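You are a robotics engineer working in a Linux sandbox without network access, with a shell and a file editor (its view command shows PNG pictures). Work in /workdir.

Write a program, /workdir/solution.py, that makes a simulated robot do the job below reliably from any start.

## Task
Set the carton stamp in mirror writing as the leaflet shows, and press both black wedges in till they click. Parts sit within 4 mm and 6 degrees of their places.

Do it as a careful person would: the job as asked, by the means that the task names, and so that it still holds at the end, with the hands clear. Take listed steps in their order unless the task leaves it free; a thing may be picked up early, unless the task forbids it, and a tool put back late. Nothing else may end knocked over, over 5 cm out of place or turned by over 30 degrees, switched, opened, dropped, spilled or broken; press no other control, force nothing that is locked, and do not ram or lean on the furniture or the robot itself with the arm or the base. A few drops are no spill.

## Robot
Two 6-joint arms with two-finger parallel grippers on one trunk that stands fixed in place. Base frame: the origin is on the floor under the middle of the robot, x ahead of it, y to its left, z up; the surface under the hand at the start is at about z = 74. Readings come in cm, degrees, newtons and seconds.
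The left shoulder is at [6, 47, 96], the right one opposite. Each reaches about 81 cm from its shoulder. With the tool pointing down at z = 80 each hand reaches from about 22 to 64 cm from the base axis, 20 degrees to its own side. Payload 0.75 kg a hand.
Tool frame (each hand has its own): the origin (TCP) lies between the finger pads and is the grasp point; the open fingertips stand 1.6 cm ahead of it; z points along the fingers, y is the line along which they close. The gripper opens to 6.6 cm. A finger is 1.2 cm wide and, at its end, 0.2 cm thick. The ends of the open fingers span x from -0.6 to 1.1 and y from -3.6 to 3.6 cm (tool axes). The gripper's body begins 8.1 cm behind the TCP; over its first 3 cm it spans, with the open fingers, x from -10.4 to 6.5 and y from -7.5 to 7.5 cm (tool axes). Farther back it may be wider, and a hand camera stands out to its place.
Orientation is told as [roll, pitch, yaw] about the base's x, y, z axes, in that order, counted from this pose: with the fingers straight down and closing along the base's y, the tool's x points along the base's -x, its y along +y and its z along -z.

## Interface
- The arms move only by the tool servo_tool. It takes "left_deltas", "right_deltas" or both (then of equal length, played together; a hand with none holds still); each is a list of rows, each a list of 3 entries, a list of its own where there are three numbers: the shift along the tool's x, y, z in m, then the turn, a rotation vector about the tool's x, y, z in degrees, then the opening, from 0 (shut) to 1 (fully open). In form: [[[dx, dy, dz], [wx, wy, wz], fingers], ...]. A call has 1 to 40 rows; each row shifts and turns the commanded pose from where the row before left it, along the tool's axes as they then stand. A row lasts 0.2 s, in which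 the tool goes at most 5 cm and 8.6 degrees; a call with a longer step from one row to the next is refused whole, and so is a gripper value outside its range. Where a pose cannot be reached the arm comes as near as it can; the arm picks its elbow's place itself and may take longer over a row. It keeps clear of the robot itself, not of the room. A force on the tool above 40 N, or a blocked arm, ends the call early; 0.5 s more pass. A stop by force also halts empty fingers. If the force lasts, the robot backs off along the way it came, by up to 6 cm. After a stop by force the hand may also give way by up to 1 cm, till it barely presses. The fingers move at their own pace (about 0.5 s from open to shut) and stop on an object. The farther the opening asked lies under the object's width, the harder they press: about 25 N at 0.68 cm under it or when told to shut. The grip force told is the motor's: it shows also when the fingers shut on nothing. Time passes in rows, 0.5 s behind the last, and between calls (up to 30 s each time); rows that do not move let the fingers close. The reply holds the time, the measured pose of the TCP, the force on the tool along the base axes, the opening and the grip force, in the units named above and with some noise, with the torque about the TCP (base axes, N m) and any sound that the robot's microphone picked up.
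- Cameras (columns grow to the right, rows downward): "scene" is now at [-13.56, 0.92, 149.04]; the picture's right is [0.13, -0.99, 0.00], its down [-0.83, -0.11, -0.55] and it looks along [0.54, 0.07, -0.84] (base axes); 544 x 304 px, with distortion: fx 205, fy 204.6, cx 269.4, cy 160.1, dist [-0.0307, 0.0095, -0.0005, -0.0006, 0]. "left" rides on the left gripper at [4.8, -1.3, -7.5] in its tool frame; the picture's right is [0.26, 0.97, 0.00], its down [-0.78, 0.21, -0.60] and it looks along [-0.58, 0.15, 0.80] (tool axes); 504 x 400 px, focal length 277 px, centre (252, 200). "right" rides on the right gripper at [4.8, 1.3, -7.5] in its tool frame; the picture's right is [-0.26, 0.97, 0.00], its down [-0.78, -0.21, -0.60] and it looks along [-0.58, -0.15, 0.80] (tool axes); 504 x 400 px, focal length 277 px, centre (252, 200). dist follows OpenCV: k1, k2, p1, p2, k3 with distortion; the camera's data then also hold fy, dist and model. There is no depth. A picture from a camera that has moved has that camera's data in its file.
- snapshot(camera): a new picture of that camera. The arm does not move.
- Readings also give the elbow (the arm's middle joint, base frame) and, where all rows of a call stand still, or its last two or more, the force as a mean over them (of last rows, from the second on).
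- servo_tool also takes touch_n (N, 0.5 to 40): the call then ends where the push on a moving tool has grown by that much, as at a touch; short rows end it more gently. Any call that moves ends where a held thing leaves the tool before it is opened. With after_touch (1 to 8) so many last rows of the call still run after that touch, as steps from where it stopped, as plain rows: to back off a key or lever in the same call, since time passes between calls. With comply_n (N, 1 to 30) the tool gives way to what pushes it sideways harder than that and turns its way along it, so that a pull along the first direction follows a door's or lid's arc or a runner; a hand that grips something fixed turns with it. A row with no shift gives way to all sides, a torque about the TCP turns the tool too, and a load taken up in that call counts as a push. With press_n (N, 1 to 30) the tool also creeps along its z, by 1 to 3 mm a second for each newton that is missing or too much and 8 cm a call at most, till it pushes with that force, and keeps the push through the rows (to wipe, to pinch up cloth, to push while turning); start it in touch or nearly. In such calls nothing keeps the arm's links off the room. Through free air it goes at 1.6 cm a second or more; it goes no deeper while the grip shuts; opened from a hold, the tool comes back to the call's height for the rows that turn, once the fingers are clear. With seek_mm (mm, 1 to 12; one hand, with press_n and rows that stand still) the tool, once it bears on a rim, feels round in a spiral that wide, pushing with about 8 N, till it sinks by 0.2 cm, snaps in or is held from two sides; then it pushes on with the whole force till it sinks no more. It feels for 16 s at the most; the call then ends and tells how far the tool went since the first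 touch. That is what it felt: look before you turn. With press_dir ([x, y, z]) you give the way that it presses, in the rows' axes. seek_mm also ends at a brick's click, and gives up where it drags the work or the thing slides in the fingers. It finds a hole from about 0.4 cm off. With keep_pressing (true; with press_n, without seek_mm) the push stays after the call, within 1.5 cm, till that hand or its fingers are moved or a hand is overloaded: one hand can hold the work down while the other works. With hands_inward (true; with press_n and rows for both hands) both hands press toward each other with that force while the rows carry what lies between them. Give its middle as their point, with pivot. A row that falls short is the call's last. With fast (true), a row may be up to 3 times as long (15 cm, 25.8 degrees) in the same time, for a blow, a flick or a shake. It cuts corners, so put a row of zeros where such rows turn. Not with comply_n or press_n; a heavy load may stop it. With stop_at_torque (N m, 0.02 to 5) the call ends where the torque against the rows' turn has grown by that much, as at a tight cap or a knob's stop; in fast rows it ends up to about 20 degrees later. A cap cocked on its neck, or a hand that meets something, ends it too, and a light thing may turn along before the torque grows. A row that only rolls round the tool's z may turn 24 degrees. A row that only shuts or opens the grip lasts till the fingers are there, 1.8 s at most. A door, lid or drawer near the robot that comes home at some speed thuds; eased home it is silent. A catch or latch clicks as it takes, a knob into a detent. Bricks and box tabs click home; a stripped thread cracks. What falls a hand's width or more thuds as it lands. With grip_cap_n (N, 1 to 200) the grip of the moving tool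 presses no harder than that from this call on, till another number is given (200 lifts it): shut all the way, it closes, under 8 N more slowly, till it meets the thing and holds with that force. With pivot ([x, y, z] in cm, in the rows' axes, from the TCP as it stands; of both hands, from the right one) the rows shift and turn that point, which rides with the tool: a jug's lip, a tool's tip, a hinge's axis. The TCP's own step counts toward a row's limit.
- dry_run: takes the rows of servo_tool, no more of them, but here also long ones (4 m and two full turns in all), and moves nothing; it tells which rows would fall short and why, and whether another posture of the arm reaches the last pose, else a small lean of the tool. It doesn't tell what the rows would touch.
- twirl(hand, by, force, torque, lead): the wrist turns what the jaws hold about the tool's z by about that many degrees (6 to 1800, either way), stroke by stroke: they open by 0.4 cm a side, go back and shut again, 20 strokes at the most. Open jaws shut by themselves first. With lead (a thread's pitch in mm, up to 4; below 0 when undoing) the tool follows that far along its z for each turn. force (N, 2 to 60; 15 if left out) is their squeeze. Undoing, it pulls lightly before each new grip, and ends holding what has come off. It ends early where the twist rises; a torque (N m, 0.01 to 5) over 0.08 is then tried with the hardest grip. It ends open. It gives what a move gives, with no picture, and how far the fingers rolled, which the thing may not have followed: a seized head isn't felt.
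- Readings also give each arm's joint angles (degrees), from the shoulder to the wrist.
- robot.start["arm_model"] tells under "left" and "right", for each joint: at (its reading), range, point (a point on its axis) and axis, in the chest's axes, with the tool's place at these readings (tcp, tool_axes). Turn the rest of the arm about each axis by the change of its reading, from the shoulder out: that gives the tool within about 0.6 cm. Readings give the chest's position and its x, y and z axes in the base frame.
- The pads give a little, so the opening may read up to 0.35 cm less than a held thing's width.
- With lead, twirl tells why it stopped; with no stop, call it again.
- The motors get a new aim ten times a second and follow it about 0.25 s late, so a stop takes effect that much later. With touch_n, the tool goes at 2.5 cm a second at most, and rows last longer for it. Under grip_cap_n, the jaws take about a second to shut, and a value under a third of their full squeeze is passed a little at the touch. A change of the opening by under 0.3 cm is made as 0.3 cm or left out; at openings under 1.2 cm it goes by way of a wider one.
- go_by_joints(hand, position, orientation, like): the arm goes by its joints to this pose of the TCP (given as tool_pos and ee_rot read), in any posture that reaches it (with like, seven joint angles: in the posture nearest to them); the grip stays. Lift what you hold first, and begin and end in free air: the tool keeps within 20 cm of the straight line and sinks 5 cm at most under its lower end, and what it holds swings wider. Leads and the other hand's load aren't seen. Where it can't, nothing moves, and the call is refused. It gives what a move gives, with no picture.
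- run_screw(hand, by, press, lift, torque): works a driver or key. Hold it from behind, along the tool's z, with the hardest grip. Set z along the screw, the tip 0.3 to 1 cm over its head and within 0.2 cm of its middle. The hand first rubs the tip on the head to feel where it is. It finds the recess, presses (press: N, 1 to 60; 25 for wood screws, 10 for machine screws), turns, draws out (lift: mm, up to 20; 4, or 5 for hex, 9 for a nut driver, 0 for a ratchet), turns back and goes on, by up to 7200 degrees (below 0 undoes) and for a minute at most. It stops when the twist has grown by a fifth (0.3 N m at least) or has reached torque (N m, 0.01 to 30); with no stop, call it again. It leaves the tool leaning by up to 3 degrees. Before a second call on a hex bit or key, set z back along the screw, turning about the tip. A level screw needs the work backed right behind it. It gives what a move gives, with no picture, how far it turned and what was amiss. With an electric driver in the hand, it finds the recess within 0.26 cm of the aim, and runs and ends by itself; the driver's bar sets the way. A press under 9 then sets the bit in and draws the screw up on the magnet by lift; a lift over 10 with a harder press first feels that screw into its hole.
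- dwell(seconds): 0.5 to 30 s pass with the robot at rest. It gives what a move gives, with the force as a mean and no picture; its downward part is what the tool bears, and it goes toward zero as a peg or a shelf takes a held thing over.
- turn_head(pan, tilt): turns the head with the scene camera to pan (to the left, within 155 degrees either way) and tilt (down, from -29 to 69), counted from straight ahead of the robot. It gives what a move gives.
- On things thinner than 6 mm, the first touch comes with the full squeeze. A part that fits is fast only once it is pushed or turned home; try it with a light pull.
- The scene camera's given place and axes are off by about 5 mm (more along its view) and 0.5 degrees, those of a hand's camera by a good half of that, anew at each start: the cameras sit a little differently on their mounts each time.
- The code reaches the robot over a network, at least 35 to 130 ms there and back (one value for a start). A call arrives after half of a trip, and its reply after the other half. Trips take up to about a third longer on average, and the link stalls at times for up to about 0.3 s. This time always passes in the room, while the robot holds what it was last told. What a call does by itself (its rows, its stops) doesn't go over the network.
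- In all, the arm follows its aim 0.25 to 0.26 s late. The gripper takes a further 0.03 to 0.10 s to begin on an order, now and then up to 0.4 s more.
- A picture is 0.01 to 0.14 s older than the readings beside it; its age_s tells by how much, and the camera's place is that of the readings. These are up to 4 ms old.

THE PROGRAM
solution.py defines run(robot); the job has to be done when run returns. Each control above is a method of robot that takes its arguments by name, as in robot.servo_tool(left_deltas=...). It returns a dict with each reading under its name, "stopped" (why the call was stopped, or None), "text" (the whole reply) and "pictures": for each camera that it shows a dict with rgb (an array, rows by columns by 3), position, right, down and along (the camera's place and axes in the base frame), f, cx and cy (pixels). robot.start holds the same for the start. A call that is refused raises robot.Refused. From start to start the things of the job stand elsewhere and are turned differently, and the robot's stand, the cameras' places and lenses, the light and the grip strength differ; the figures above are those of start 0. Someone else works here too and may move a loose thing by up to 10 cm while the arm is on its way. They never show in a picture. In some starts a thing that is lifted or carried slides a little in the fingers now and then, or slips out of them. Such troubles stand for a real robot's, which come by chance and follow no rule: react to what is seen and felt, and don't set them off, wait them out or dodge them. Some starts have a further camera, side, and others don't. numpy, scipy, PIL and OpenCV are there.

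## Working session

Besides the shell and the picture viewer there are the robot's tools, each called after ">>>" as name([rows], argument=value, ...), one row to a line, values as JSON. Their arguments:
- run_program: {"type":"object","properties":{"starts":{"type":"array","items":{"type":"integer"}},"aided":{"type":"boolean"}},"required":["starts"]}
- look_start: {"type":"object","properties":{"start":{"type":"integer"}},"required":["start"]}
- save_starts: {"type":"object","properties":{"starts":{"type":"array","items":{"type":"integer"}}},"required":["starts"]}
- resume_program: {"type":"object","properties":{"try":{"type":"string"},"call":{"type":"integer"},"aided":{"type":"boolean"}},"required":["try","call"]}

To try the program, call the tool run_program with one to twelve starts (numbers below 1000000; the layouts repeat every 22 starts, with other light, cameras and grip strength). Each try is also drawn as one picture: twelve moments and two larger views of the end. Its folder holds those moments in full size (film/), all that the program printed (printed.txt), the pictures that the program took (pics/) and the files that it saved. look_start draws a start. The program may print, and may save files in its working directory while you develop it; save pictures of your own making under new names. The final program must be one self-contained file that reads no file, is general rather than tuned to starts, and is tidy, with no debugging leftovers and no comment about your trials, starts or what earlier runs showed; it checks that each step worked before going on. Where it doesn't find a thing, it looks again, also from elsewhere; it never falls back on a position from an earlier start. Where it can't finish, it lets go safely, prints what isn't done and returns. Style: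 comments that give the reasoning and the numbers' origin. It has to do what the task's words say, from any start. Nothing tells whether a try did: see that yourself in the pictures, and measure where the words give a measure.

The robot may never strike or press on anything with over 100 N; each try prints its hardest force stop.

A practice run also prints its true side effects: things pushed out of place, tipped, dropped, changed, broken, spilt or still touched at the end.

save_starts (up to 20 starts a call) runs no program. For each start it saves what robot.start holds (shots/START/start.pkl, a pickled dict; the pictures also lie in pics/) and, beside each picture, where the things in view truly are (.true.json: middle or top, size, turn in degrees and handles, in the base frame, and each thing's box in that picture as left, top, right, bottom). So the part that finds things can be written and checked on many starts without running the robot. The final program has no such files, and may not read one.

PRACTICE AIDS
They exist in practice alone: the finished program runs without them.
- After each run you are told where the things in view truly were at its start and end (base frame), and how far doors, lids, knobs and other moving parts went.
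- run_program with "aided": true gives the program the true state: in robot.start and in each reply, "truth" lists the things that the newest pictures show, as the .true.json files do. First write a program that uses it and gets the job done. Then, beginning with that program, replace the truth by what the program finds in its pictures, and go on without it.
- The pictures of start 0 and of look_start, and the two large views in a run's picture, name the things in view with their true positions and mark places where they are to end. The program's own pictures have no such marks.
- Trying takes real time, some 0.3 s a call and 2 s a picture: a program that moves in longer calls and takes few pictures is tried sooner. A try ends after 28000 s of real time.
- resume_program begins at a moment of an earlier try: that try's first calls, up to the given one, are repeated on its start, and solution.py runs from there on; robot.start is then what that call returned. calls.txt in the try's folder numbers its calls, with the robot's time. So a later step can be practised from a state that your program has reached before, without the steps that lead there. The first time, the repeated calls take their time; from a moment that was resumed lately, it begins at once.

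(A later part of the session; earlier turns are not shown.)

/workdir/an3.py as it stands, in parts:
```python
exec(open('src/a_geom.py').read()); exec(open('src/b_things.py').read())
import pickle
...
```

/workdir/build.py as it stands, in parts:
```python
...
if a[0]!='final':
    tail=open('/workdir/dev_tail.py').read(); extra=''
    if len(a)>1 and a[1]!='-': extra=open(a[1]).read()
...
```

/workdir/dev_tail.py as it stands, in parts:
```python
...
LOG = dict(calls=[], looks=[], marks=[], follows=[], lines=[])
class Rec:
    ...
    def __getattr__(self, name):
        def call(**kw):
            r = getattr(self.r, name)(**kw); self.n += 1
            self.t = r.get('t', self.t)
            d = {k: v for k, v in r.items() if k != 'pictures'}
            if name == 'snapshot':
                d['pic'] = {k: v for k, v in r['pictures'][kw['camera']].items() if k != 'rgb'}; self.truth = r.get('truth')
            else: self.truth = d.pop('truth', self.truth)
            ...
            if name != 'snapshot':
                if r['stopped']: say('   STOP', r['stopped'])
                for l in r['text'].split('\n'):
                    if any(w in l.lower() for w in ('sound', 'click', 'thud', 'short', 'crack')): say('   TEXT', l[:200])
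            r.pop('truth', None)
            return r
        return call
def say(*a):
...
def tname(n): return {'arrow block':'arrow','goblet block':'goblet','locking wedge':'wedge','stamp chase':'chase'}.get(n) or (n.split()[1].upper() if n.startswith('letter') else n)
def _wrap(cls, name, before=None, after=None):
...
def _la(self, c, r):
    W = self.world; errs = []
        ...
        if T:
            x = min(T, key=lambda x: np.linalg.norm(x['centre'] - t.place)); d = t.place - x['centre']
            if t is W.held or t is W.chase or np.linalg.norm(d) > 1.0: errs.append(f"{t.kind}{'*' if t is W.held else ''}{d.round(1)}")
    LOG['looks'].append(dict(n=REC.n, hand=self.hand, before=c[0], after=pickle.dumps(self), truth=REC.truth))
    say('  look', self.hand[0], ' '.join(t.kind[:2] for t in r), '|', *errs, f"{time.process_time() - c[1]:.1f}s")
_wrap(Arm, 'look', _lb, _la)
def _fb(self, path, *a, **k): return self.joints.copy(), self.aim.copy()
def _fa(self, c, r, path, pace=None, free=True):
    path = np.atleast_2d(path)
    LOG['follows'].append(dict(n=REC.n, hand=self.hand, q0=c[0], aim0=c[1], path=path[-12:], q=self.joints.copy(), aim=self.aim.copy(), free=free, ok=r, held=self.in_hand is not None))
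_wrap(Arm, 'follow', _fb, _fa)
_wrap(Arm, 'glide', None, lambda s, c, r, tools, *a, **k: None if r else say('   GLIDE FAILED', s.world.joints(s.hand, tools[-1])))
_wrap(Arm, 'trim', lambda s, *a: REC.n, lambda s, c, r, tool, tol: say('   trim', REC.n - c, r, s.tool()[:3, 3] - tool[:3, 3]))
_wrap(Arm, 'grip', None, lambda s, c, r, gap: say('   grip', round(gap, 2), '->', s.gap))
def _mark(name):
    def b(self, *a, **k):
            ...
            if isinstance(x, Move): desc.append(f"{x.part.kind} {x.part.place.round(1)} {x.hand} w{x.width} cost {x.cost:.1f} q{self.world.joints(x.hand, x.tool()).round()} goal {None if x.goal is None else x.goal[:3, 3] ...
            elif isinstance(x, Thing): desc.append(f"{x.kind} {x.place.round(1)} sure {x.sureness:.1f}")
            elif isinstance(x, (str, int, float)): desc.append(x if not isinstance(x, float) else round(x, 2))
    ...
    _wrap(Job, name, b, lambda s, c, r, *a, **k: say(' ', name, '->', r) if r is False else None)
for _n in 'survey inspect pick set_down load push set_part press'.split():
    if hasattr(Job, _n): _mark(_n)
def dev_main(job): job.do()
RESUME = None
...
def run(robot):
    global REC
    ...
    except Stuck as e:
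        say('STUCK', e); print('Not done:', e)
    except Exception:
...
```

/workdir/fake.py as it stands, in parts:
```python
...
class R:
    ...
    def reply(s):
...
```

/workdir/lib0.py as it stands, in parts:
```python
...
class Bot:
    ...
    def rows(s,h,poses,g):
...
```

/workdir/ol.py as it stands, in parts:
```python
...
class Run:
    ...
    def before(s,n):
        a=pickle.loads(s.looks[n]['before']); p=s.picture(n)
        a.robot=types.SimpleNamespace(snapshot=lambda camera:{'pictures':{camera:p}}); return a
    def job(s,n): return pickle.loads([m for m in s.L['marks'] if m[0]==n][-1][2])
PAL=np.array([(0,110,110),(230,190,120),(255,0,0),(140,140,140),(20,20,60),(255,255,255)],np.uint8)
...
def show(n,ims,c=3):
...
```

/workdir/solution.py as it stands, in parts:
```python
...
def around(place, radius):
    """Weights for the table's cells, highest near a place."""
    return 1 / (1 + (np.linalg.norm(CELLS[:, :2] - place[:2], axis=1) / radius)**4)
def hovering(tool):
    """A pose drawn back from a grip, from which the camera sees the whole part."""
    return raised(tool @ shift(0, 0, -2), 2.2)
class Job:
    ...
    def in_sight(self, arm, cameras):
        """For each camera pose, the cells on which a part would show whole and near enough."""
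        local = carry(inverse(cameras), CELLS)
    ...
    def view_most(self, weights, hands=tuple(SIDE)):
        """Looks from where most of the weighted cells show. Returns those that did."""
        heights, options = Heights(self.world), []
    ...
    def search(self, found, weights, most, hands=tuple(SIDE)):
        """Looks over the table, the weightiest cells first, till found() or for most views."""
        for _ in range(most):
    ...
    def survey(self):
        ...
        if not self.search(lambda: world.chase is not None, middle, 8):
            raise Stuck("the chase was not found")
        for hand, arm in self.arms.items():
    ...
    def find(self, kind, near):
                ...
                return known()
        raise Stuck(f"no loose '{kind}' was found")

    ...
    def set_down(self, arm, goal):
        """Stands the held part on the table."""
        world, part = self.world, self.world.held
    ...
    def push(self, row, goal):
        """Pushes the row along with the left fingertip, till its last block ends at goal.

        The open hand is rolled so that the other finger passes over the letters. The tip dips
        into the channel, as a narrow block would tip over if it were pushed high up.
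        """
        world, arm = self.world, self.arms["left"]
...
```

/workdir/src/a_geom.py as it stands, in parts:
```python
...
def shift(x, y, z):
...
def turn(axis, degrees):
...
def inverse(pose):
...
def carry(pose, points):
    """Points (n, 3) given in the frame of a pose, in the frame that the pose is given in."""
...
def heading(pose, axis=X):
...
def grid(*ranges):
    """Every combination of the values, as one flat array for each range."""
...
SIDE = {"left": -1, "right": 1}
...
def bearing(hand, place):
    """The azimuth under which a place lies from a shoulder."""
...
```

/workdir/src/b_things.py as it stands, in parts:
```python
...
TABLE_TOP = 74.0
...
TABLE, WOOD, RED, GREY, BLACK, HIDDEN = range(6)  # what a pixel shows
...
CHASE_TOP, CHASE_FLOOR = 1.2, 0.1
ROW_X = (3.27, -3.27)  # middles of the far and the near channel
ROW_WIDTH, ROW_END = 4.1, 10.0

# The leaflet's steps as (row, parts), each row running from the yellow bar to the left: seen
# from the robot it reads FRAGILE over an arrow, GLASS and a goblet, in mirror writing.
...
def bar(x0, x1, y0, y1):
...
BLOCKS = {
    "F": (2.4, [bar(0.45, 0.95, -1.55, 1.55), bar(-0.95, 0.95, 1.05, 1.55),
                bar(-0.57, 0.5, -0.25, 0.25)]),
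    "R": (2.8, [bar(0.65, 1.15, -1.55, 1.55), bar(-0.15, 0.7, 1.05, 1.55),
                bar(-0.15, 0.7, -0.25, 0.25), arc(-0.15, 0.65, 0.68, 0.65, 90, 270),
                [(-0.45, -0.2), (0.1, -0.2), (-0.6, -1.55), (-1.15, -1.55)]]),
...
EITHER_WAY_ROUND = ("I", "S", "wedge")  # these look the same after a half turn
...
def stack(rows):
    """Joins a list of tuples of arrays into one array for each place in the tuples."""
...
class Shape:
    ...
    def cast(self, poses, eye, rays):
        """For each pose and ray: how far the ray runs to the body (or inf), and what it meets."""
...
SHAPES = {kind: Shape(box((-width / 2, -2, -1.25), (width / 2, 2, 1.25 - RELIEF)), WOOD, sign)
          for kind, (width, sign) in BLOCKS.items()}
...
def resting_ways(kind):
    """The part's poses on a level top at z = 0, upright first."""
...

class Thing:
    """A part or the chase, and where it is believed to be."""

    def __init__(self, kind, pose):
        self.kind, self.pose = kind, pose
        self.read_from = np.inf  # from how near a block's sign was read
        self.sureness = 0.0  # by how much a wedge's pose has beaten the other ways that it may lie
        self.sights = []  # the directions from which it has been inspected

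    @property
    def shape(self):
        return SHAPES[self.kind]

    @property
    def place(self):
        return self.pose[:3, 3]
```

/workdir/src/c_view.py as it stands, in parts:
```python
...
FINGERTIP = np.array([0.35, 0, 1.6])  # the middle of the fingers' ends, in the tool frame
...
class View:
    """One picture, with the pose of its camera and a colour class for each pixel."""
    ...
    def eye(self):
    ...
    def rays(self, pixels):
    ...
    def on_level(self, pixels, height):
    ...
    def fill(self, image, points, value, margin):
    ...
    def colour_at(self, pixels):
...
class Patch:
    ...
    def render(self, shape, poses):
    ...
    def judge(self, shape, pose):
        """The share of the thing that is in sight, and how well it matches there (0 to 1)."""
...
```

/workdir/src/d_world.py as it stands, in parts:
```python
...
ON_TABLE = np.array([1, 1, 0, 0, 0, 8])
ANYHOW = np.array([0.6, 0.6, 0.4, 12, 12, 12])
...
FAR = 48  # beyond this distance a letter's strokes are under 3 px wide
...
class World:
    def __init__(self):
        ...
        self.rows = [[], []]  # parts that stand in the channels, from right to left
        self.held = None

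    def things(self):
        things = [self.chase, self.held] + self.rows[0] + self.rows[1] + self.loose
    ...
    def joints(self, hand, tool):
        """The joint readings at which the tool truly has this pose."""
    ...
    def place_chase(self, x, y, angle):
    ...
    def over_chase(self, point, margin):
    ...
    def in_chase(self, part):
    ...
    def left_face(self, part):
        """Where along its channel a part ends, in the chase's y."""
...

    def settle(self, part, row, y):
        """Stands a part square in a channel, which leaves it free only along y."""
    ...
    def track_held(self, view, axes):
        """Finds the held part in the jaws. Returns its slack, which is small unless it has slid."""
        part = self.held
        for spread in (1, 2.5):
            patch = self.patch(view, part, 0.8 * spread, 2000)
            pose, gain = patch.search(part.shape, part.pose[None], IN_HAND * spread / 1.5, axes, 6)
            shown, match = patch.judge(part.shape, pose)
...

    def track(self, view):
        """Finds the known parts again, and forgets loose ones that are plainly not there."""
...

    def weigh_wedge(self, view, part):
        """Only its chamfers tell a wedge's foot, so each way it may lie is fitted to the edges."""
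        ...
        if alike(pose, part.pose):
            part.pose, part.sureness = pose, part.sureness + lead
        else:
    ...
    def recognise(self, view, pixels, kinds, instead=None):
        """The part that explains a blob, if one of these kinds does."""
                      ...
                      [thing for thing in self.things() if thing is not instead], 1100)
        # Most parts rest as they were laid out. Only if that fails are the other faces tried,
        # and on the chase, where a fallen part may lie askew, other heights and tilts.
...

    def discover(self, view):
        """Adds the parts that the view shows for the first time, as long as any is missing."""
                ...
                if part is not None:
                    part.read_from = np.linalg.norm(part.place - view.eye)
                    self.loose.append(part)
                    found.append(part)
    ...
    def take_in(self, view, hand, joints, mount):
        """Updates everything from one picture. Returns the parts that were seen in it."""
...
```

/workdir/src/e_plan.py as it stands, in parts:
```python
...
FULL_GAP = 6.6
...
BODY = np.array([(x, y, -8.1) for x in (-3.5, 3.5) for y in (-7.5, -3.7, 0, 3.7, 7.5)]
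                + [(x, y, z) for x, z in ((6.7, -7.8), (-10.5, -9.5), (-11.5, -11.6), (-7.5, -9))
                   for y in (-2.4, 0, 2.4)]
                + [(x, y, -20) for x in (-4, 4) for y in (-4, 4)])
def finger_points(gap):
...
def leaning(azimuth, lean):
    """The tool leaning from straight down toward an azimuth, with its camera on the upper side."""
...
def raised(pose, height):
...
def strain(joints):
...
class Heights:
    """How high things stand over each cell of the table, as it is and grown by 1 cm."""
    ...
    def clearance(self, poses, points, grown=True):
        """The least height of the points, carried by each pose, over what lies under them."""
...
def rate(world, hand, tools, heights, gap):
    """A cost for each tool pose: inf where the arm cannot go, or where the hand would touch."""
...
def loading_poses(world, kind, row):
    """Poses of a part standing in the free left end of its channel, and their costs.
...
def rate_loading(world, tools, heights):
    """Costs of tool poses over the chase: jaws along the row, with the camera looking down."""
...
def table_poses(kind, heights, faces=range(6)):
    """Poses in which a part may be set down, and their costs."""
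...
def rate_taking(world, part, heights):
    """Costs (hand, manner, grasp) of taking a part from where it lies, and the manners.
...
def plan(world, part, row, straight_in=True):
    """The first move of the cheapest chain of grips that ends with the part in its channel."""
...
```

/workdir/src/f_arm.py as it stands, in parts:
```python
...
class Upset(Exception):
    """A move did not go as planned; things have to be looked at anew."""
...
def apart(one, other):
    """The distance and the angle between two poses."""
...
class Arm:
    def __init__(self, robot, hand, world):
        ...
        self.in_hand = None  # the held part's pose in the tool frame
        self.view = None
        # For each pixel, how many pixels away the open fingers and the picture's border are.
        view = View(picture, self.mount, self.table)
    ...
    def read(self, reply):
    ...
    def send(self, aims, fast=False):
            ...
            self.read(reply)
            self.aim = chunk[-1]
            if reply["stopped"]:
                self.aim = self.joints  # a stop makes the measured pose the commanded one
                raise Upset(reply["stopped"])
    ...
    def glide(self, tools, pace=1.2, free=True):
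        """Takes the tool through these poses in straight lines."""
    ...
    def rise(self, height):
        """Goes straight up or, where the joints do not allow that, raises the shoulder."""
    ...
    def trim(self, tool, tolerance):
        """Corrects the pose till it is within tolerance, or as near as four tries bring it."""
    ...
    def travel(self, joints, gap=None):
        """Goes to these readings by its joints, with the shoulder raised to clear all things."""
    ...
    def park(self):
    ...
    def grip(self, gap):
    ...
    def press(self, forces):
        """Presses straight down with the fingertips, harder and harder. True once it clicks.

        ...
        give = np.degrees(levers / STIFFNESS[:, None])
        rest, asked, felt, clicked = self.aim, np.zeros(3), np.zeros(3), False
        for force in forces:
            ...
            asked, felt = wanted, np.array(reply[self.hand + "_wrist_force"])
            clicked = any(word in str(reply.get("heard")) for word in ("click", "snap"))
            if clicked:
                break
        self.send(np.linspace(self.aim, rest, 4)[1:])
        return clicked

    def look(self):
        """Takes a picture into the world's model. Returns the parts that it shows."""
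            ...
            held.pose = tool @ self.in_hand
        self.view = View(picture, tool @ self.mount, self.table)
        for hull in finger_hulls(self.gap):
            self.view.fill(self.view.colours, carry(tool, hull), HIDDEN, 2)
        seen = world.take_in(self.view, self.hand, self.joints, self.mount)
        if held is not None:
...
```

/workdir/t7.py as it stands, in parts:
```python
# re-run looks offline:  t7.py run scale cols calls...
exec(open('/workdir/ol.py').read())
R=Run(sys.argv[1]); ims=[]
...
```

View /workdir/v/a.png

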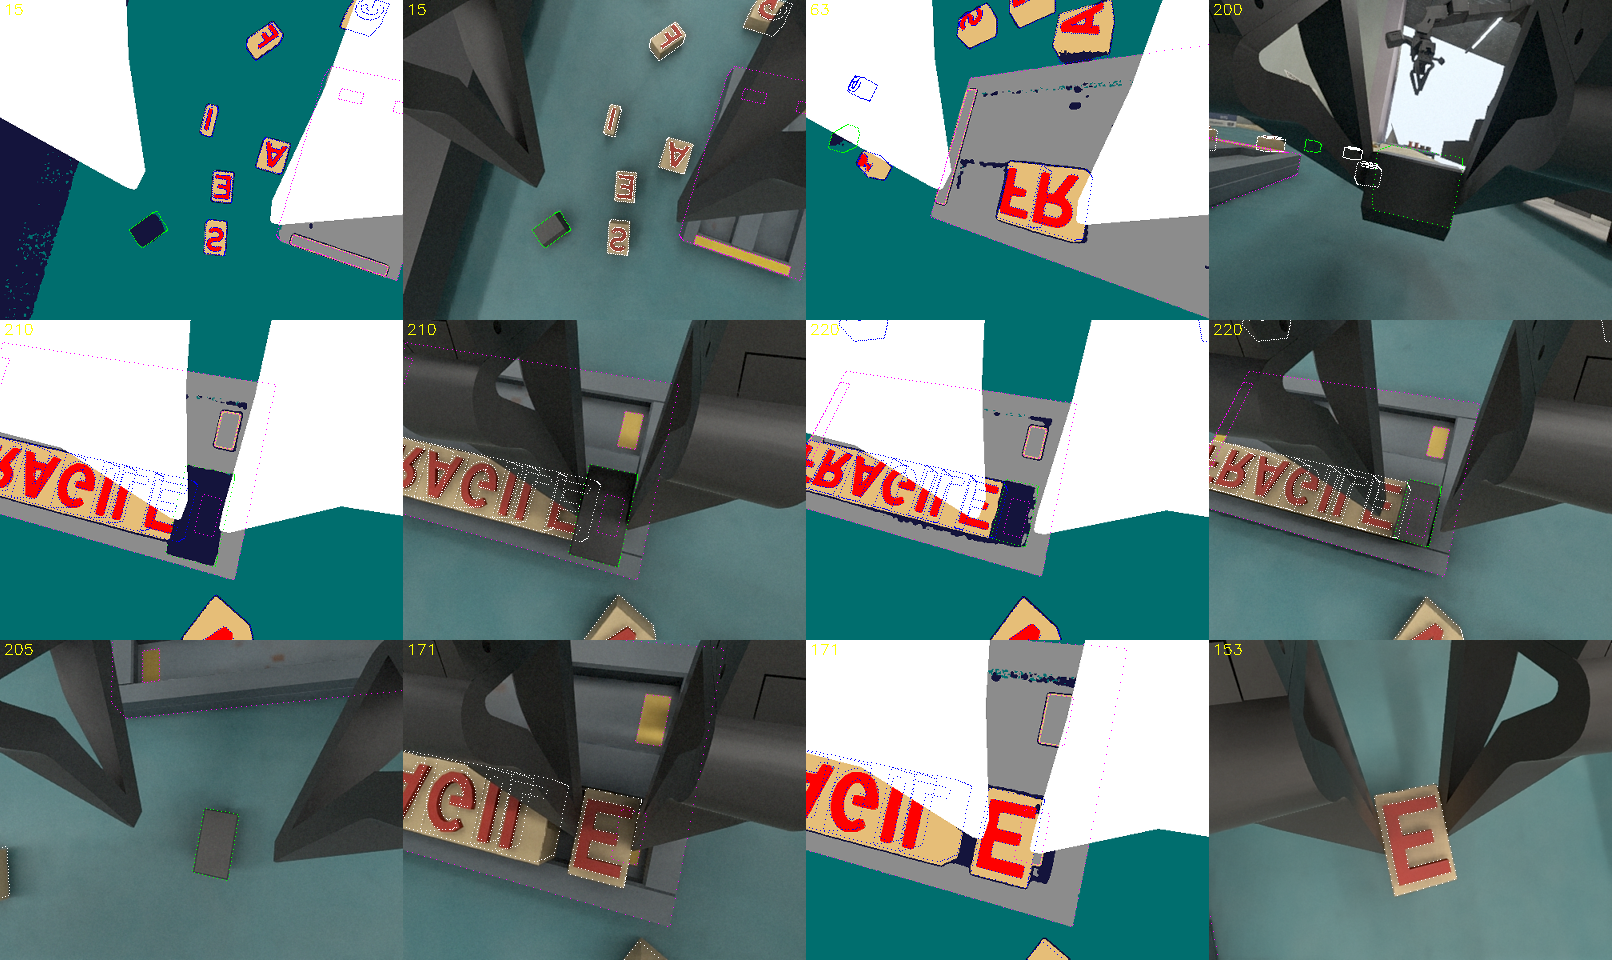

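```bash
cd /workdir; cat > sub.py <<'EOF'
def sub(f,*pairs):
    s=open('/workdir/src/'+f).read()
    for a,b in zip(pairs[::2],pairs[1::2]):
        assert s.count(a)>=1,(f,a)
        s=s.replace(a,b)
    open('/workdir/src/'+f,'w').write(s)
def between(f,start,end,new):
    s=open('/workdir/src/'+f).read(); i=s.index(start); j=s.index(end,i+1) if end else len(s)
    open('/workdir/src/'+f,'w').write(s[:i]+new+s[j:])
EOF
python - <<'EOF'
from sub import *
between('b_things.py',"# The leaflet's steps","\n\ndef bar",'''# The rows in the leaflet's order, each from the yellow bar to the left: seen from the robot it
# reads FRAGILE over an arrow, GLASS and a goblet, in mirror writing.
ORDER = (["F", "R", "A", "G", "I", "L", "E", "wedge"],
         ["arrow", "G", "L", "A", "S", "S", "goblet", "wedge"])
''')
between('b_things.py',"class Thing:","    @property",'''class Thing:
    """A part or the chase, and where it is believed to be."""

    def __init__(self, kind, pose):
        self.kind, self.pose = kind, pose
        self.read_from = np.inf  # from how near a block's sign was read
        self.lead = 0.0  # by how much a wedge's pose has beaten the other ways that it may lie
        self.sights = []  # the directions from which it has been inspected
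        self.home = False  # pushed along its row, or pressed in

    @property
    def doubtful(self):
        sure = self.lead >= 1 if self.kind == "wedge" else self.read_from < 24
        return not sure and len(self.sights) < 3

''')
sub('d_world.py',"        self.held = None\n","        self.held = None\n        self.lost = []  # places from which a part has gone\n",
"part.sureness","part.lead",
'''        """Finds the held part in the jaws. Returns its slack, which is small unless it has slid."""
        part = self.held
''','''        """Finds the held part in the jaws. Returns its slack, which is small unless it has slid."""
        part = self.held
        if (view.eye - part.place)[Z] < 0.5 * np.linalg.norm(view.eye - part.place):
            return None  # seen against the room, it cannot be measured
''')
between('d_world.py',"    def track(self, view):","    def weigh_wedge",'''    def forget(self, part):
        for parts in (self.loose, *self.rows):
            if part in parts:
                parts.remove(part)
        self.lost.append(part.place)

    def track(self, view):
        """Finds the known parts again, and forgets loose ones that are plainly not there."""
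        found = []
        for part in self.rows[0] + self.rows[1] + self.loose:
            distance = np.linalg.norm(part.place - view.eye)
            corners = view.pixels(carry(part.pose, part.shape.corners))
            if distance > FAR or np.mean(view.colour_at(corners) != HIDDEN) < 0.25:
                continue
            patch = self.patch(view, part, 1.0)
            pose, _ = patch.search(part.shape, part.pose[None], self.slack(part) / 2)
            shown, match = patch.judge(part.shape, pose)
            if shown > 0.45 and match > 0.7:
                part.pose = pose
                found.append(part)
                if part in self.loose and shown > 0.88:
                    self.read_again(view, patch, part, distance)
            elif part in self.loose:
                shown, match = patch.judge(part.shape, part.pose)
                if shown > 0.6 and match < 0.65:
                    self.forget(part)
        return found

    def read_again(self, view, patch, part, distance):
        """A nearer look may correct which block this is, or which way a wedge lies."""
        if part.kind == "wedge":
            self.weigh_wedge(view, part)
        elif distance < 0.75 * part.read_from or distance < 24 < part.read_from:
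            pixels = patch.pixels[patch.render(part.shape, part.pose[None])[1][0]]
            again = self.recognise(view, pixels, list(BLOCKS), part)
            if again is not None:
                part.kind, part.pose, part.read_from = again.kind, again.pose, again.read_from

''')
between('d_world.py',"        # Most parts rest as they","    def discover",'''        # Most parts rest as they were laid out. Only one that has gone missing may lie on another
        # face or, on the chase, askew on its floor, its rim or its blocks.
        fallen = [kind for kind in kinds
                  if self.count(kind) < 0 or (instead is not None and kind == instead.kind)]
        attempts = [(kinds, [1] if kinds == ["wedge"] else [0], [0], ON_TABLE / 4),
                    (fallen, range(6), [0], ON_TABLE / 4)]
        if on_chase:
            attempts.append((fallen, range(6), [1.3, 2.4, 3.8], ANYHOW / 1.5))
        best = None
        for candidates, faces, heights, slack in attempts:
            starts = []
            for kind, face, height in itertools.product(candidates, faces, heights):
                way = resting_ways(kind)[face]
                x, y, _ = view.on_level(middle, TABLE_TOP + height + way[Z, 3] - 0.1)[0]
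                poses = shift(x, y, TABLE_TOP + height) @ turn(Z, np.arange(0, 360, 10)) @ way
                gains = patch.gain(SHAPES[kind], poses)
                starts += [(gains[k], kind, poses[k]) for k in np.argsort(-gains)[:2]]
            for _, kind, pose in sorted(starts, key=lambda start: -start[0])[:5 + len(faces)]:
                pose, gain = patch.search(SHAPES[kind], pose[None], slack, rounds=5)
                if best is None or gain > best[0]:
                    best = gain, Thing(kind, pose)
            part = best[1]
            shown, match = patch.judge(part.shape, part.pose)
            depth, _ = part.shape.cast(part.pose[None], view.eye, view.rays(pixels[::3]))
            if shown > 0.7 and match > 0.78 and np.isfinite(depth).mean() > 0.85:
                distance = np.linalg.norm(view.eye - part.place)
                if (view.eye - part.place) @ part.pose[:3, Z] > 0.4 * distance:
                    part.read_from = distance
                return part
        return None

    def count(self, kind):
        """How many more parts of this kind are known than the leaflet asks for."""
        return (sum(thing.kind == kind for thing in self.things())
                - (ORDER[0] + ORDER[1]).count(kind))

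    def all_known(self):
        return len(self.things()) > len(ORDER[0] + ORDER[1])

''')
sub('d_world.py',"                    part.read_from = np.linalg.norm(part.place - view.eye)\n","",
'''    def settle(self''','''    def stands_in(self, part, row):
        """Whether a part stands in this channel as it should, within 0.35 cm and 6 degrees."""
        local = self.in_chase(part)
        facing = abs(local[X, Y]) if part.kind in EITHER_WAY_ROUND else local[X, Y]
        off = local[[X, Z], 3] - [ROW_X[row], CHASE_FLOOR + part.shape.size[Z] / 2]
        return min(facing, local[Z, Z]) > 0.994 and np.all(np.abs(off) < 0.35)

    def settle(self''')
sub('f_arm.py',"        self.view = None\n","        self.clicks = 0\n",
"""            self.aim = chunk[-1]
""","""            self.aim = chunk[-1]
            self.clicks += any(word in str(reply.get("heard")) for word in ("click", "snap"))
""",
"harder and harder. True once it clicks.","harder and harder, till something clicks.",
"rest, asked, felt, clicked = self.aim, np.zeros(3), np.zeros(3), False","rest, asked, felt, clicks = self.aim, np.zeros(3), np.zeros(3), self.clicks",
"""            clicked = any(word in str(reply.get("heard")) for word in ("click", "snap"))
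            if clicked:
""","""            if self.clicks > clicks:
""","        return clicked\n","",
"self.view = View(picture, tool","view = View(picture, tool","self.view.fill(self.view.colours","view.fill(view.colours","world.take_in(self.view","world.take_in(view")
EOF
cat > src/g_job.py <<'EOF'


# ---------------------------------------------------------------------------------------------
# The job. There is no room for fingers between seated blocks, so the left hand sets each block
# into the free left end of its channel and pushes it along toward the yellow bar. Every step is
# chosen from what was last seen, so a mishap only leads to some more steps.
# ---------------------------------------------------------------------------------------------
CELLS = np.stack(grid(np.arange(23, 78, 2.0), np.arange(-54, 55, 2.0), [TABLE_TOP + 1.2]), 1)
PATIENCE = 24  # steps without another part coming home; a wedge takes about 7


class Stuck(Exception):
    """The job cannot be finished."""


def around(place, radius):
    """Weights for the table's cells, highest near a place."""
    return 1 / (1 + (np.linalg.norm(CELLS[:, :2] - place[:2], axis=1) / radius)**4)


def hovering(tool):
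    """A pose drawn back from a grip, from which the camera sees the whole part."""
    return raised(tool @ shift(0, 0, -2), 2.2)


class Job:
    def __init__(self, robot):
        self.world = World()
        self.arms = {hand: Arm(robot, hand, self.world) for hand in SIDE}
        self.arm = self.arms["left"]  # the one at work
        self.awkward = []  # parts that the filled chase would put out of reach

    def use(self, hand):
        """Sets an arm to work, once the other one is out of its way."""
        for self.arm in sorted(self.arms.values(), key=lambda arm: arm.hand == hand):
            if self.arm.hand != hand:
                self.arm.park()
        return self.arm

    # ----- Looking -----

    def in_sight(self, arm, cameras):
        """For each camera pose, the cells on which a part would show whole and near enough."""
        local = carry(inverse(cameras), CELLS)
        pixels = local[..., :2] / np.maximum(local[..., 2:], 0.3) * arm.focal + arm.centre
        column, row = np.moveaxis(np.clip(pixels, 0, np.array(arm.free.shape[::-1]) - 1), -1, 0)
        # A part reaches some 3 cm from its middle.
        return ((arm.free[row.astype(int), column.astype(int)] * local[..., Z] > 3 * arm.focal)
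                & (np.linalg.norm(local, axis=-1) < FAR - 6))

    def view_most(self, weights, hands, levels):
        """Looks from where most of the weighted cells show. Returns those that did."""
        heights, options = Heights(self.world), []
        x, y, z, lean, spin = grid(np.arange(32, 70, 6), np.arange(-48, 49, 6), levels,
                                   [20, 35, 50], [-30, 0, 30])
        places = np.c_[x, y, TABLE_TOP + z]
        for hand in hands:
            arm = self.arms[hand]
            tools = shift(*places.T) @ leaning(bearing(hand, places) + spin, lean)
            tools = tools[(rate(self.world, hand, tools, heights, FULL_GAP) < 0.1)
                          & (heights.clearance(tools, finger_points(FULL_GAP)) > 4)]
            # Changing arms takes time, and looking again from the same place tells nothing new.
            score = (self.in_sight(arm, tools @ arm.mount) @ weights * (1 + (arm is self.arm))
                     * np.clip(apart(arm.tool(), tools)[0] / 10, 0, 1))
            options.append((score.max(), hand, tools[np.argmax(score)]))
        _, hand, tool = max(options, key=lambda option: option[0])
        arm = self.use(hand)
        arm.travel(self.world.joints(hand, tool), FULL_GAP)
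        arm.look()
        return self.in_sight(arm, arm.tool() @ arm.mount)

    def search(self, found, weights, most, levels=(16, 23)):
        """Looks over the table, the weightiest cells first, till found() or for most views."""
        for _ in range(most):
            if found():
                break
            weights = weights * (1 - 0.9 * self.view_most(weights, SIDE, levels))
        return found()

    def survey(self):
        world = self.world
        if not self.search(lambda: world.chase is not None, around(np.array([54, 0]), 12), 8):
            raise Stuck("the chase was not found")
        weights = np.ones(len(CELLS))
        for hand in sorted(SIDE, key=lambda hand: hand != self.arm.hand):
            # Each arm begins by setting its errors right on the chase.
            if hand not in world.last_joints:
                weights *= 1 - 0.9 * self.view_most(around(world.chase.place, 12), [hand], [16])
        self.search(world.all_known, weights * (1 - 0.9 * around(world.chase.place, 10)), 12)
        for part in world.loose:
            if world.over_chase(part.place, 14):
                now, later = (rate_taking(world, part, Heights(world, part, filled))[0].min()
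                              for filled in (False, True))
                if later > now + 3:
                    self.awkward.append(part)

    def inspect(self, part):
        """Looks at a block's sign or along a wedge's chamfers, from near by. True if it shows."""
        heights = Heights(self.world)
        azimuth, lean = grid(np.arange(0, 360, 10), np.arange(-10, 66, 5))
        tools = shift(*part.place) @ leaning(azimuth, lean) @ shift(3, 0, -7)
        sight = tools[:, :3, :3] @ [-0.47, 0, 0.88]
        if part.kind == "wedge":
            cost = 4 * np.abs(np.abs(sight @ part.pose[:3, Y]) - 0.7)
        else:
            cost = 4 * (1 + sight @ part.pose[:3, Z])
        cost += 10 * np.clip(0.65 + sight[:, Z], 0, 1)  # the table is to be behind it
        for earlier in part.sights:
            cost += 10 * np.clip(sight @ earlier - 0.85, 0, 1)
        cost[heights.clearance(tools, finger_points(FULL_GAP)) < 1.5] = np.inf
        cost = cost + [rate(self.world, hand, tools, heights, FULL_GAP)
                       + 0.3 * (hand != self.arm.hand) for hand in SIDE]
        k, best = np.unravel_index(np.argmin(cost), cost.shape)
        part.sights.append(sight[best])
        if not np.isfinite(cost.min()):
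            return False
        arm = self.use(list(SIDE)[k])
        arm.travel(self.world.joints(arm.hand, tools[best]), FULL_GAP)
        return part in arm.look()

    def find(self, kind):
        """The loose parts of a kind, after a search for any that has gone or is not known."""
        world = self.world

        def known():
            return [part for part in world.loose if part.kind == kind]

        if world.lost:
            self.search(world.all_known, sum(around(place, 9) for place in world.lost), 6, (9, 16))
            world.lost.clear()
        for most, levels in ((8, (16, 23)), (20, (9, 16))):
            # A block that was misread from afar shows as one too many of another kind.
            for part in list(world.loose):
                if not known() and world.count(part.kind) > 0 and part in world.loose:
                    self.inspect(part)
            if self.search(known, np.ones(len(CELLS)), most, levels):
                return known()
        raise Stuck(f"no loose '{kind}' was found")

    # ----- Handling -----

    def pick(self, move):
        """Takes a part up. False if a close look shows that it does not lie as planned."""
        world, part = self.world, move.part
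        arm, kind, planned = self.use(move.hand), part.kind, part.pose
        arm.travel(world.joints(arm.hand, hovering(move.tool())), FULL_GAP)
        if part not in arm.look():
            if part in world.loose and not self.inspect(part):
                world.forget(part)
            return False
        if part.doubtful:
            self.inspect(part)
            return False
        if kind in EITHER_WAY_ROUND and part.pose[:3, Y] @ planned[:3, Y] < 0:
            part.pose = part.pose @ turn(Z, 180)
        distance, angle = apart(planned, part.pose)
        if part.kind != kind or distance > 2 or angle > 15:
            return False
        tool = move.tool()
        arm.opening = min((move.width + move.room) / FULL_GAP, 1.0)
        arm.glide([hovering(tool), tool @ shift(0, 0, -0.8), tool])
        arm.trim(tool, 0.2)
        arm.grip(0)
        # The pads give by up to 0.35 cm, and a sign's relief may not count.
        if not -0.55 < arm.gap - move.width < 0.2:
            arm.grip(move.width + move.room)
            raise Upset("the jaws have not met the part as planned")
        world.loose.remove(part)
        # The jaws square and centre the part, and leave it where it is along their faces.
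        world.held, arm.in_hand = part, inverse(move.grip)
        arm.in_hand[[X, Z], 3] = (inverse(arm.tool()) @ part.pose)[[X, Z], 3]
        arm.rise(3)
        return True

    def let_go(self, room):
        part, self.world.held, self.arm.in_hand = self.world.held, None, None
        self.arm.grip(self.arm.gap + room)
        return part

    def set_down(self, goal):
        """Stands the held part on the table."""
        world, arm = self.world, self.arm
        arm.travel(world.joints(arm.hand, raised(goal @ inverse(arm.in_hand), 2.5)))
        arm.look()
        tool = goal @ inverse(arm.in_hand)
        arm.glide([raised(tool, 1.5), raised(tool, -0.1)], free=False)
        part = self.let_go(1.6)
        part.pose, part.sights, part.lead = goal, [], min(part.lead, 1.2)
        world.loose.append(part)
        if part in self.awkward:
            self.awkward.remove(part)
        arm.rise(3.5)

    def put_aside(self):
        """Sets the held part down wherever the hand can, however it has come to hold it."""
        world, arm = self.world, self.arm
        heights = Heights(world)
        poses, cost = table_poses(world.held.kind, heights)
        tools = poses @ inverse(arm.in_hand)
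        cost += rate(world, arm.hand, tools, heights, arm.gap + 1.6) + 20 * np.abs(tools[:, Z, Y])
        if not np.isfinite(cost.min()):
            raise Upset("no place for the part")
        self.set_down(poses[np.argmin(cost)])

    def load(self, row):
        """Sets the held part into its channel, aiming anew if it has slid or lands on the rim."""
        world, arm, part = self.world, self.arm, self.world.held
        seats, seat_cost = loading_poses(world, part.kind, row)

        def tool(height):
            return raised(world.chase.pose @ seat @ inverse(arm.in_hand), height)

        for attempt in range(5):
            cost = seat_cost + rate_loading(world, world.chase.pose @ seats @ inverse(arm.in_hand),
                                            Heights(world))
            if not np.isfinite(cost.min()):
                break
            seat = seats[np.argmin(cost)]
            if attempt == 0:
                arm.travel(world.joints(arm.hand, tool(2.7)))
            else:
                arm.glide([tool(2.7)])
            arm.look()
            distance, angle = apart(arm.tool(), tool(2.7))
            if distance > 0.8 or angle > 4:
                continue
            # The channel is 0.1 cm wider than a block, and its rim has a chamfer of 0.15 cm.
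            arm.glide([tool(2.3), tool(1.55)])
            arm.trim(tool(1.55), [0.08, 0.2, 0.3])
            arm.glide([tool(-0.1)], pace=0.5, free=False)
            arm.look()
            local = world.in_chase(part)
            if local[Z, 3] < seat[Z, 3] + 0.35 and apart(local, seat)[1] < 7:
                world.rows[row].append(self.let_go(0.8))
                world.settle(part, row, local[Y, 3])
                arm.rise(2.4)
                return
            arm.rise(2)
        raise Upset("the part does not go into the channel")

    def push(self, row, goal):
        """Pushes the row along with the left fingertip, till its last block ends at goal.

        The open hand is rolled so that the other finger passes over the letters. The tip dips
        into the channel, as a narrow block would tip over if it were pushed high up.
        """
        world, arm = self.world, self.use("left")
        start = world.left_face(world.rows[row][-1]) + 0.35
        y = np.linspace(start, min(goal, start), 12)
        z = CHASE_FLOOR + np.clip(1.2 - 0.8 * (ROW_END - 0.45 - y), 0.45, 1.2)
        lean, roll = grid(np.arange(15, 41, 2.5), np.arange(22, 36, 2))
        tools = (world.chase.pose @ shift(ROW_X[row], y, z) @ turn(X, -roll[:, None])
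                 @ leaning(0, lean[:, None]) @ shift(0.13, FULL_GAP / 2, -FINGERTIP[Z]))
        room = Heights(world).clearance(tools, BODY).min(1)
        cost = (strain(world.joints("left", tools)).max(1) + np.abs(lean - 28) / 30
                + np.abs(roll - 25) / 20 + np.clip(2.5 - room, 0, 2.5)**2)
        tools = tools[np.argmin(cost)]
        if apart(arm.tool(), tools[0])[0] > 8:
            arm.travel(world.joints("left", raised(tools[0], 2.5)), FULL_GAP)
        arm.opening = 1.0
        arm.glide([raised(tools[0], 2.2), tools[0]], pace=2)
        arm.glide(tools[1:], pace=0.8, free=False)
        for part in world.rows[row][::-1]:
            goal = min(goal, world.left_face(part)) - part.shape.size[X]
            world.settle(part, row, goal + 0.1 + part.shape.size[X] / 2)
        back = shift(*0.5 * world.chase.pose[:3, Y]) @ tools[-1]
        arm.glide([back, raised(back, 4)], pace=2)

    def block_home(self, row):
        world, part = self.world, self.world.rows[row][-1]
        # The left hand does not reach to the yellow bar, so a row's first blocks go only as far
        # as its fourth one's place, and push each other home.
        kinds = ORDER[row][:max(4, len(world.rows[row]))]
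        goal = sum(SHAPES[kind].size[X] for kind in kinds) - ROW_END
        self.push(row, goal - 0.1)
        if part in self.arm.look() or self.inspect(part):
            part.home = world.left_face(part) < goal + (0.2 if len(kinds) == 7 else 0.5)
        else:
            world.forget(part)

    def wedge_home(self, row):
        """Presses a wedge in with the shut fingertips, as upright as the arm can bear on it."""
        world, arm, part = self.world, self.use("left"), self.world.rows[row][-1]
        lean, spin = grid(np.arange(0, 50, 2.0), [90, 180, 270])

        def tools():
            top = part.place + [0, 0, part.shape.top + 0.1]
            turned = leaning(bearing("left", top), lean) @ turn(Z, spin)
            # The lowest edge of the fingers' ends, 0.3 to 0.5 cm off their middle, is to touch.
            edge = FINGERTIP - 0.4 * turned[:, Z, :3] * [1, 1, 0] / np.sin(np.radians(lean + 1))[:, None]
            return shift(*top) @ turned @ shift(*-edge.T)

        # Under load the shoulder's aim runs 6 degrees ahead, and must stay within its range.
        best = np.argmin(rate(world, "left", tools(), Heights(world, part), 0) + lean / 10
                         + np.clip(np.nan_to_num(world.joints("left", tools())[:, 1]) - 57, 0, 20))
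        arm.travel(world.joints("left", raised(tools()[best], 3)), FULL_GAP)
        if part not in arm.look():
            world.forget(part)
            return
        clicks = arm.clicks
        try:
            arm.grip(0)
            arm.glide([raised(tools()[best], 1), tools()[best]])
            arm.trim(tools()[best], 0.2)
            # Push fits take 6 to 30 N.
            arm.press([8, 15, 20, 24, 28, 31])
        finally:
            part.home = arm.clicks > clicks
        arm.rise(3)

    # ----- The order of things -----

    def advance(self, row):
        """Takes the next step toward filling a row."""
        world = self.world
        if world.held is not None:
            return self.put_aside()
        if world.rows[row] and not world.rows[row][-1].home:
            last = world.rows[row][-1]
            return self.wedge_home(row) if last.kind == "wedge" else self.block_home(row)
        kind = ORDER[row][len(world.rows[row])]
        parts = self.find(kind)
        fallen = [part for part in world.loose if world.over_chase(part.place, 0)]
        if len(fallen) == 1 and fallen[0].kind == kind and world.stands_in(fallen[0], row):
            world.loose.remove(fallen[0])
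            return world.rows[row].append(fallen[0])
        first = fallen or [part for part in self.awkward if part in world.loose]
        moves = [plan(world, part, row, part.kind == kind and len(fallen) < 2)
                 for part in first[:1] or parts]
        moves = [move for move in moves if move is not None]
        if not moves:
            raise Stuck(f"no grip was found for the '{(first or parts)[0].kind}'")
        move = min(moves, key=lambda move: move.cost)
        if move.part.kind == "wedge" and move.part.doubtful:
            self.inspect(move.part)
        elif self.pick(move):
            if move.goal is None:
                self.load(row)
            else:
                self.set_down(move.goal)

    def recover(self):
        """Draws the hand back after an upset, and notes where a part has slipped out."""
        world, arm = self.world, self.arm
        for _ in range(2):
            try:
                if world.held is not None:
                    arm.grip(0)
                arm.rise(4)
                return
            except Upset:
                if world.held is not None and arm.gap < 0.9:
                    world.lost.append(arm.tool()[:3, 3])
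                    world.held = arm.in_hand = None

    def do(self):
        self.survey()
        for row, parts in enumerate(self.world.rows):
            steps = np.zeros(len(ORDER[row]) + 1, int)
            while (count := sum(part.home for part in parts)) < len(ORDER[row]):
                steps[count] += 1
                if steps[count] > PATIENCE:
                    raise Stuck(f"the '{ORDER[row][count]}' would not come home")
                try:
                    self.advance(row)
                except Upset:
                    self.recover()

    def withdraw(self):
        for self.arm in self.arms.values():
            self.arm.park()


def run(robot):
    job = Job(robot)
    try:
        job.do()
    except Stuck as trouble:
        print("Not done:", trouble)
    job.withdraw()
EOF
python - <<'EOF'
s=open('/workdir/dev_tail.py').read()
s=s.replace("""                for l in r['text'].split('\\n'):
                    if any(w in l.lower() for w in ('sound', 'click', 'thud', 'short', 'crack')): say('   TEXT', l[:200])
""","""                for l in r['text'].split('\\n'):
                    if not l.startswith(('left_', 'right_', 't:', 'chest', 'head', 'left joints', 'right joints', 'stopped')): say('   TEXT', l[:200])
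""")
s=s.replace("def _fa(self, c, r, path, pace=None, free=True):","def _fa(self, c, r, path, free=True, fast=False):").replace("free=free, ok=r,","free=free, fast=fast, ok=True,")
s=s.replace("_wrap(Arm, 'glide', None, lambda s, c, r, tools, *a, **k: None if r else say('   GLIDE FAILED', s.world.joints(s.hand, tools[-1])))\n",
"Upset.__init__ = lambda s, m: (say('   UPSET', m), Exception.__init__(s, m))[1]\n_wrap(World, 'forget', lambda s, p: say('   FORGET', p.kind, p.place))\n")
s=s.replace("say('   trim', REC.n - c, r, s.tool()[:3, 3] - tool[:3, 3]))","say('   trim', REC.n - c, s.tool()[:3, 3] - tool[:3, 3]) if REC.n - c > 1 else None)")
s=s.replace("say('   grip', round(gap, 2), '->', s.gap))","say('   grip', s.gap) if gap == 0 else None)")
s=s.replace("x.sureness","x.lead").replace("'survey inspect pick set_down load push set_part press'","'survey inspect pick set_down load block_home wedge_home recover put_aside'")
s=s.replace("def dev_main(job): job.do()","""_wrap(Job, 'advance', lambda s, row: LOG['marks'].append((REC.n, 'advance', pickle.dumps(s))))
def dev_main(job):
    if RESUME: job.survey = lambda: None
    try: job.do()
    finally: job.withdraw()
Job.__getstate__ = lambda s: {k: v for k, v in s.__dict__.items() if k != 'survey'}""")
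s=s.replace("""            if t is W.held or t is W.chase or np.linalg.norm(d) > 1.0: errs""","""            if t.kind == 'wedge' and t is not W.held and t in W.loose:
                errs.append(f"[lead {t.lead:.1f} tilt {x['tilt']} z{t.pose[2, 2]:.0f} dyaw {(heading(t.pose, Y) - 90 - x['yaw'] + 180) % 360 - 180:.0f}]")
            if np.linalg.norm(d) > (0.3 if t is W.held else 0.5 if t is W.chase else 1.0): errs""")
s=s.replace("""f"{time.process_time() - c[1]:.1f}s")""","""f"{time.process_time() - c[1]:.1f}s" if time.process_time() - c[1] > 1.5 else '')""")
open('/workdir/dev_tail.py','w').write(s)
s=open('/workdir/build.py').read().replace("m[0]==n][-1]","m[0]==n][0]"); open('/workdir/build.py','w').write(s)
s=open('/workdir/ol.py').read()
s=s.replace("a.robot=types.SimpleNamespace(snapshot=lambda camera:{'pictures':{camera:p}}); return a","""a.robot=types.SimpleNamespace(snapshot=lambda camera:{'pictures':{camera:p}})
        f=a.world.take_in; a.world.take_in=lambda view,*r:(setattr(a,'view',view),f(view,*r))[1]; return a""")
open('/workdir/ol.py','w').write(s)
EOF
cat > an7.py <<'EOF'
exec(open('/workdir/ol.py').read())
import os
def layout(s):
    T={(t['name'],tuple(t['centre'])):t for f in ('left','right','scene','side') for t in (json.load(open(f'shots/{s}/pics/000_{f}.true.json'))['things'] if os.path.exists(f'shots/{s}/pics/000_{f}.true.json') else [])}
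    W=World()
    for t in T.values():
        k=tname(t['name']); x,y,z=t['centre']
        if k=='chase': W.chase=Thing(k,None); W.place_chase(x,y,0)
        else: W.loose.append(Thing(k,shift(x,y,74)@turn(Z,t['yaw'])@resting_ways(k)[int(k=='wedge')]))
    if W.chase is None:
        P=np.array([p.place for p in W.loose]); y=max((-5,0,5),key=lambda y:min(3.5,np.max([abs(P[:,0]-54)-6.9,abs(P[:,1]-y)-11.6],0).min())-y*1e-3)
        W.chase=Thing('chase',None); W.place_chase(54,y,0); print('?',end='')
    return W
def desc(m):
    T=m.tool(); sk=between(np.eye(4),m.askew)
    return f"{m.hand[0]}"+(f"~{sk[5]:.0f}/{np.hypot(*sk[3:5]):.0f}" if abs(sk[3:]).max()>1 else '')+('^' if sk[2]>.1 else '')+('n' if m.room<2 else '')+(f"({m.cost:.0f})" if m.cost>7 else '')
if __name__=='__main__':
  for s in map(int,sys.argv[1:]):
    W=layout(s); t0=time.time(); out=[]; n=0
    for p in list(W.loose):
        if W.over_chase(p.place,14):
            now,later=(rate_taking(W,p,Heights(W,p,f))[0].min() for f in (0,1))
            if later>now+3:
                m=plan(W,p,0,False); out.append(f'<{p.kind}{p.place[:2].round()}{desc(m) if m else "X"}>'); n+=1
                if m: p.pose=m.goal
    for row,kinds in enumerate(ORDER):
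        for k in kinds:
            o=''
            for it in range(5):
                c=[p for p in W.loose if p.kind==k]
                ms=[m for m in (plan(W,p,row) for p in c) if m]
                if not ms:
                    o+='X'+str([p.place[:2].round().tolist() for p in c]); 
                    if not c: W.loose.append(Thing(k,shift(30,0,75))); c=W.loose[-1:]
                    p=c[0]; break
                m=min(ms,key=lambda m:m.cost); p=m.part; n+=1; o+=desc(m)
                if m.goal is None: break
                p.pose=m.goal
            W.loose.remove(p); y=-10+sum(q.shape.size[0] for q in W.rows[row])+p.shape.size[0]/2
            W.settle(p,row,y); W.rows[row].append(p)
            if o not in('l','rl','ll'): out.append(k[:2]+':'+o)
    print(s,'y',W.chase.place[1],n,'%.0fs'%(time.time()-t0),*out,flush=True)
EOF
export OMP_NUM_THREADS=1; (python an7.py 0 2 4 6 8 10 12 14 16 18 > /tmp/a.txt &  python an7.py 1 3 5 7 9 11 13 15 17 19 > /tmp/b.txt; wait); cat /tmp/a.txt /tmp/b.txt
```

```text
?0 y -5.0 24 10s A:l~10/0l
?2 y 5.0 24 10s
?4 y 5.0 24 10s
?6 y -5.0 25 11s
?8 y 0.0 20 61s S:X[[67.0, 9.0]] we:X[[67.0, -7.0]]
?10 y -5.0 25 36s L:r^l A:X[[74.0, -24.0]]
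?12 y -5.0 25 10s we:l~20/8(9)l
?14 y -5.0 26 14s
?16 y 0.0 23 9s G:r~10/0l
?18 y -5.0 27 12s
1 y 5.0 25 11s <I[69. 11.]l> ar:r~10/8l G:X[] go:r~20/0l
?3 y -5.0 23 10s
?5 y 0.0 26 12s
?7 y 5.0 26 12s
?9 y -5.0 25 39s S:X[[68.0, -8.0]]
?11 y 0.0 27 12s <I[66.  9.]l~-20/8(9)>
?13 y 0.0 24 11s
?15 y -5.0 29 17s
?17 y -5.0 24 38s A:X[[76.0, -24.0]]
?19 y -5.0 26 13s
```

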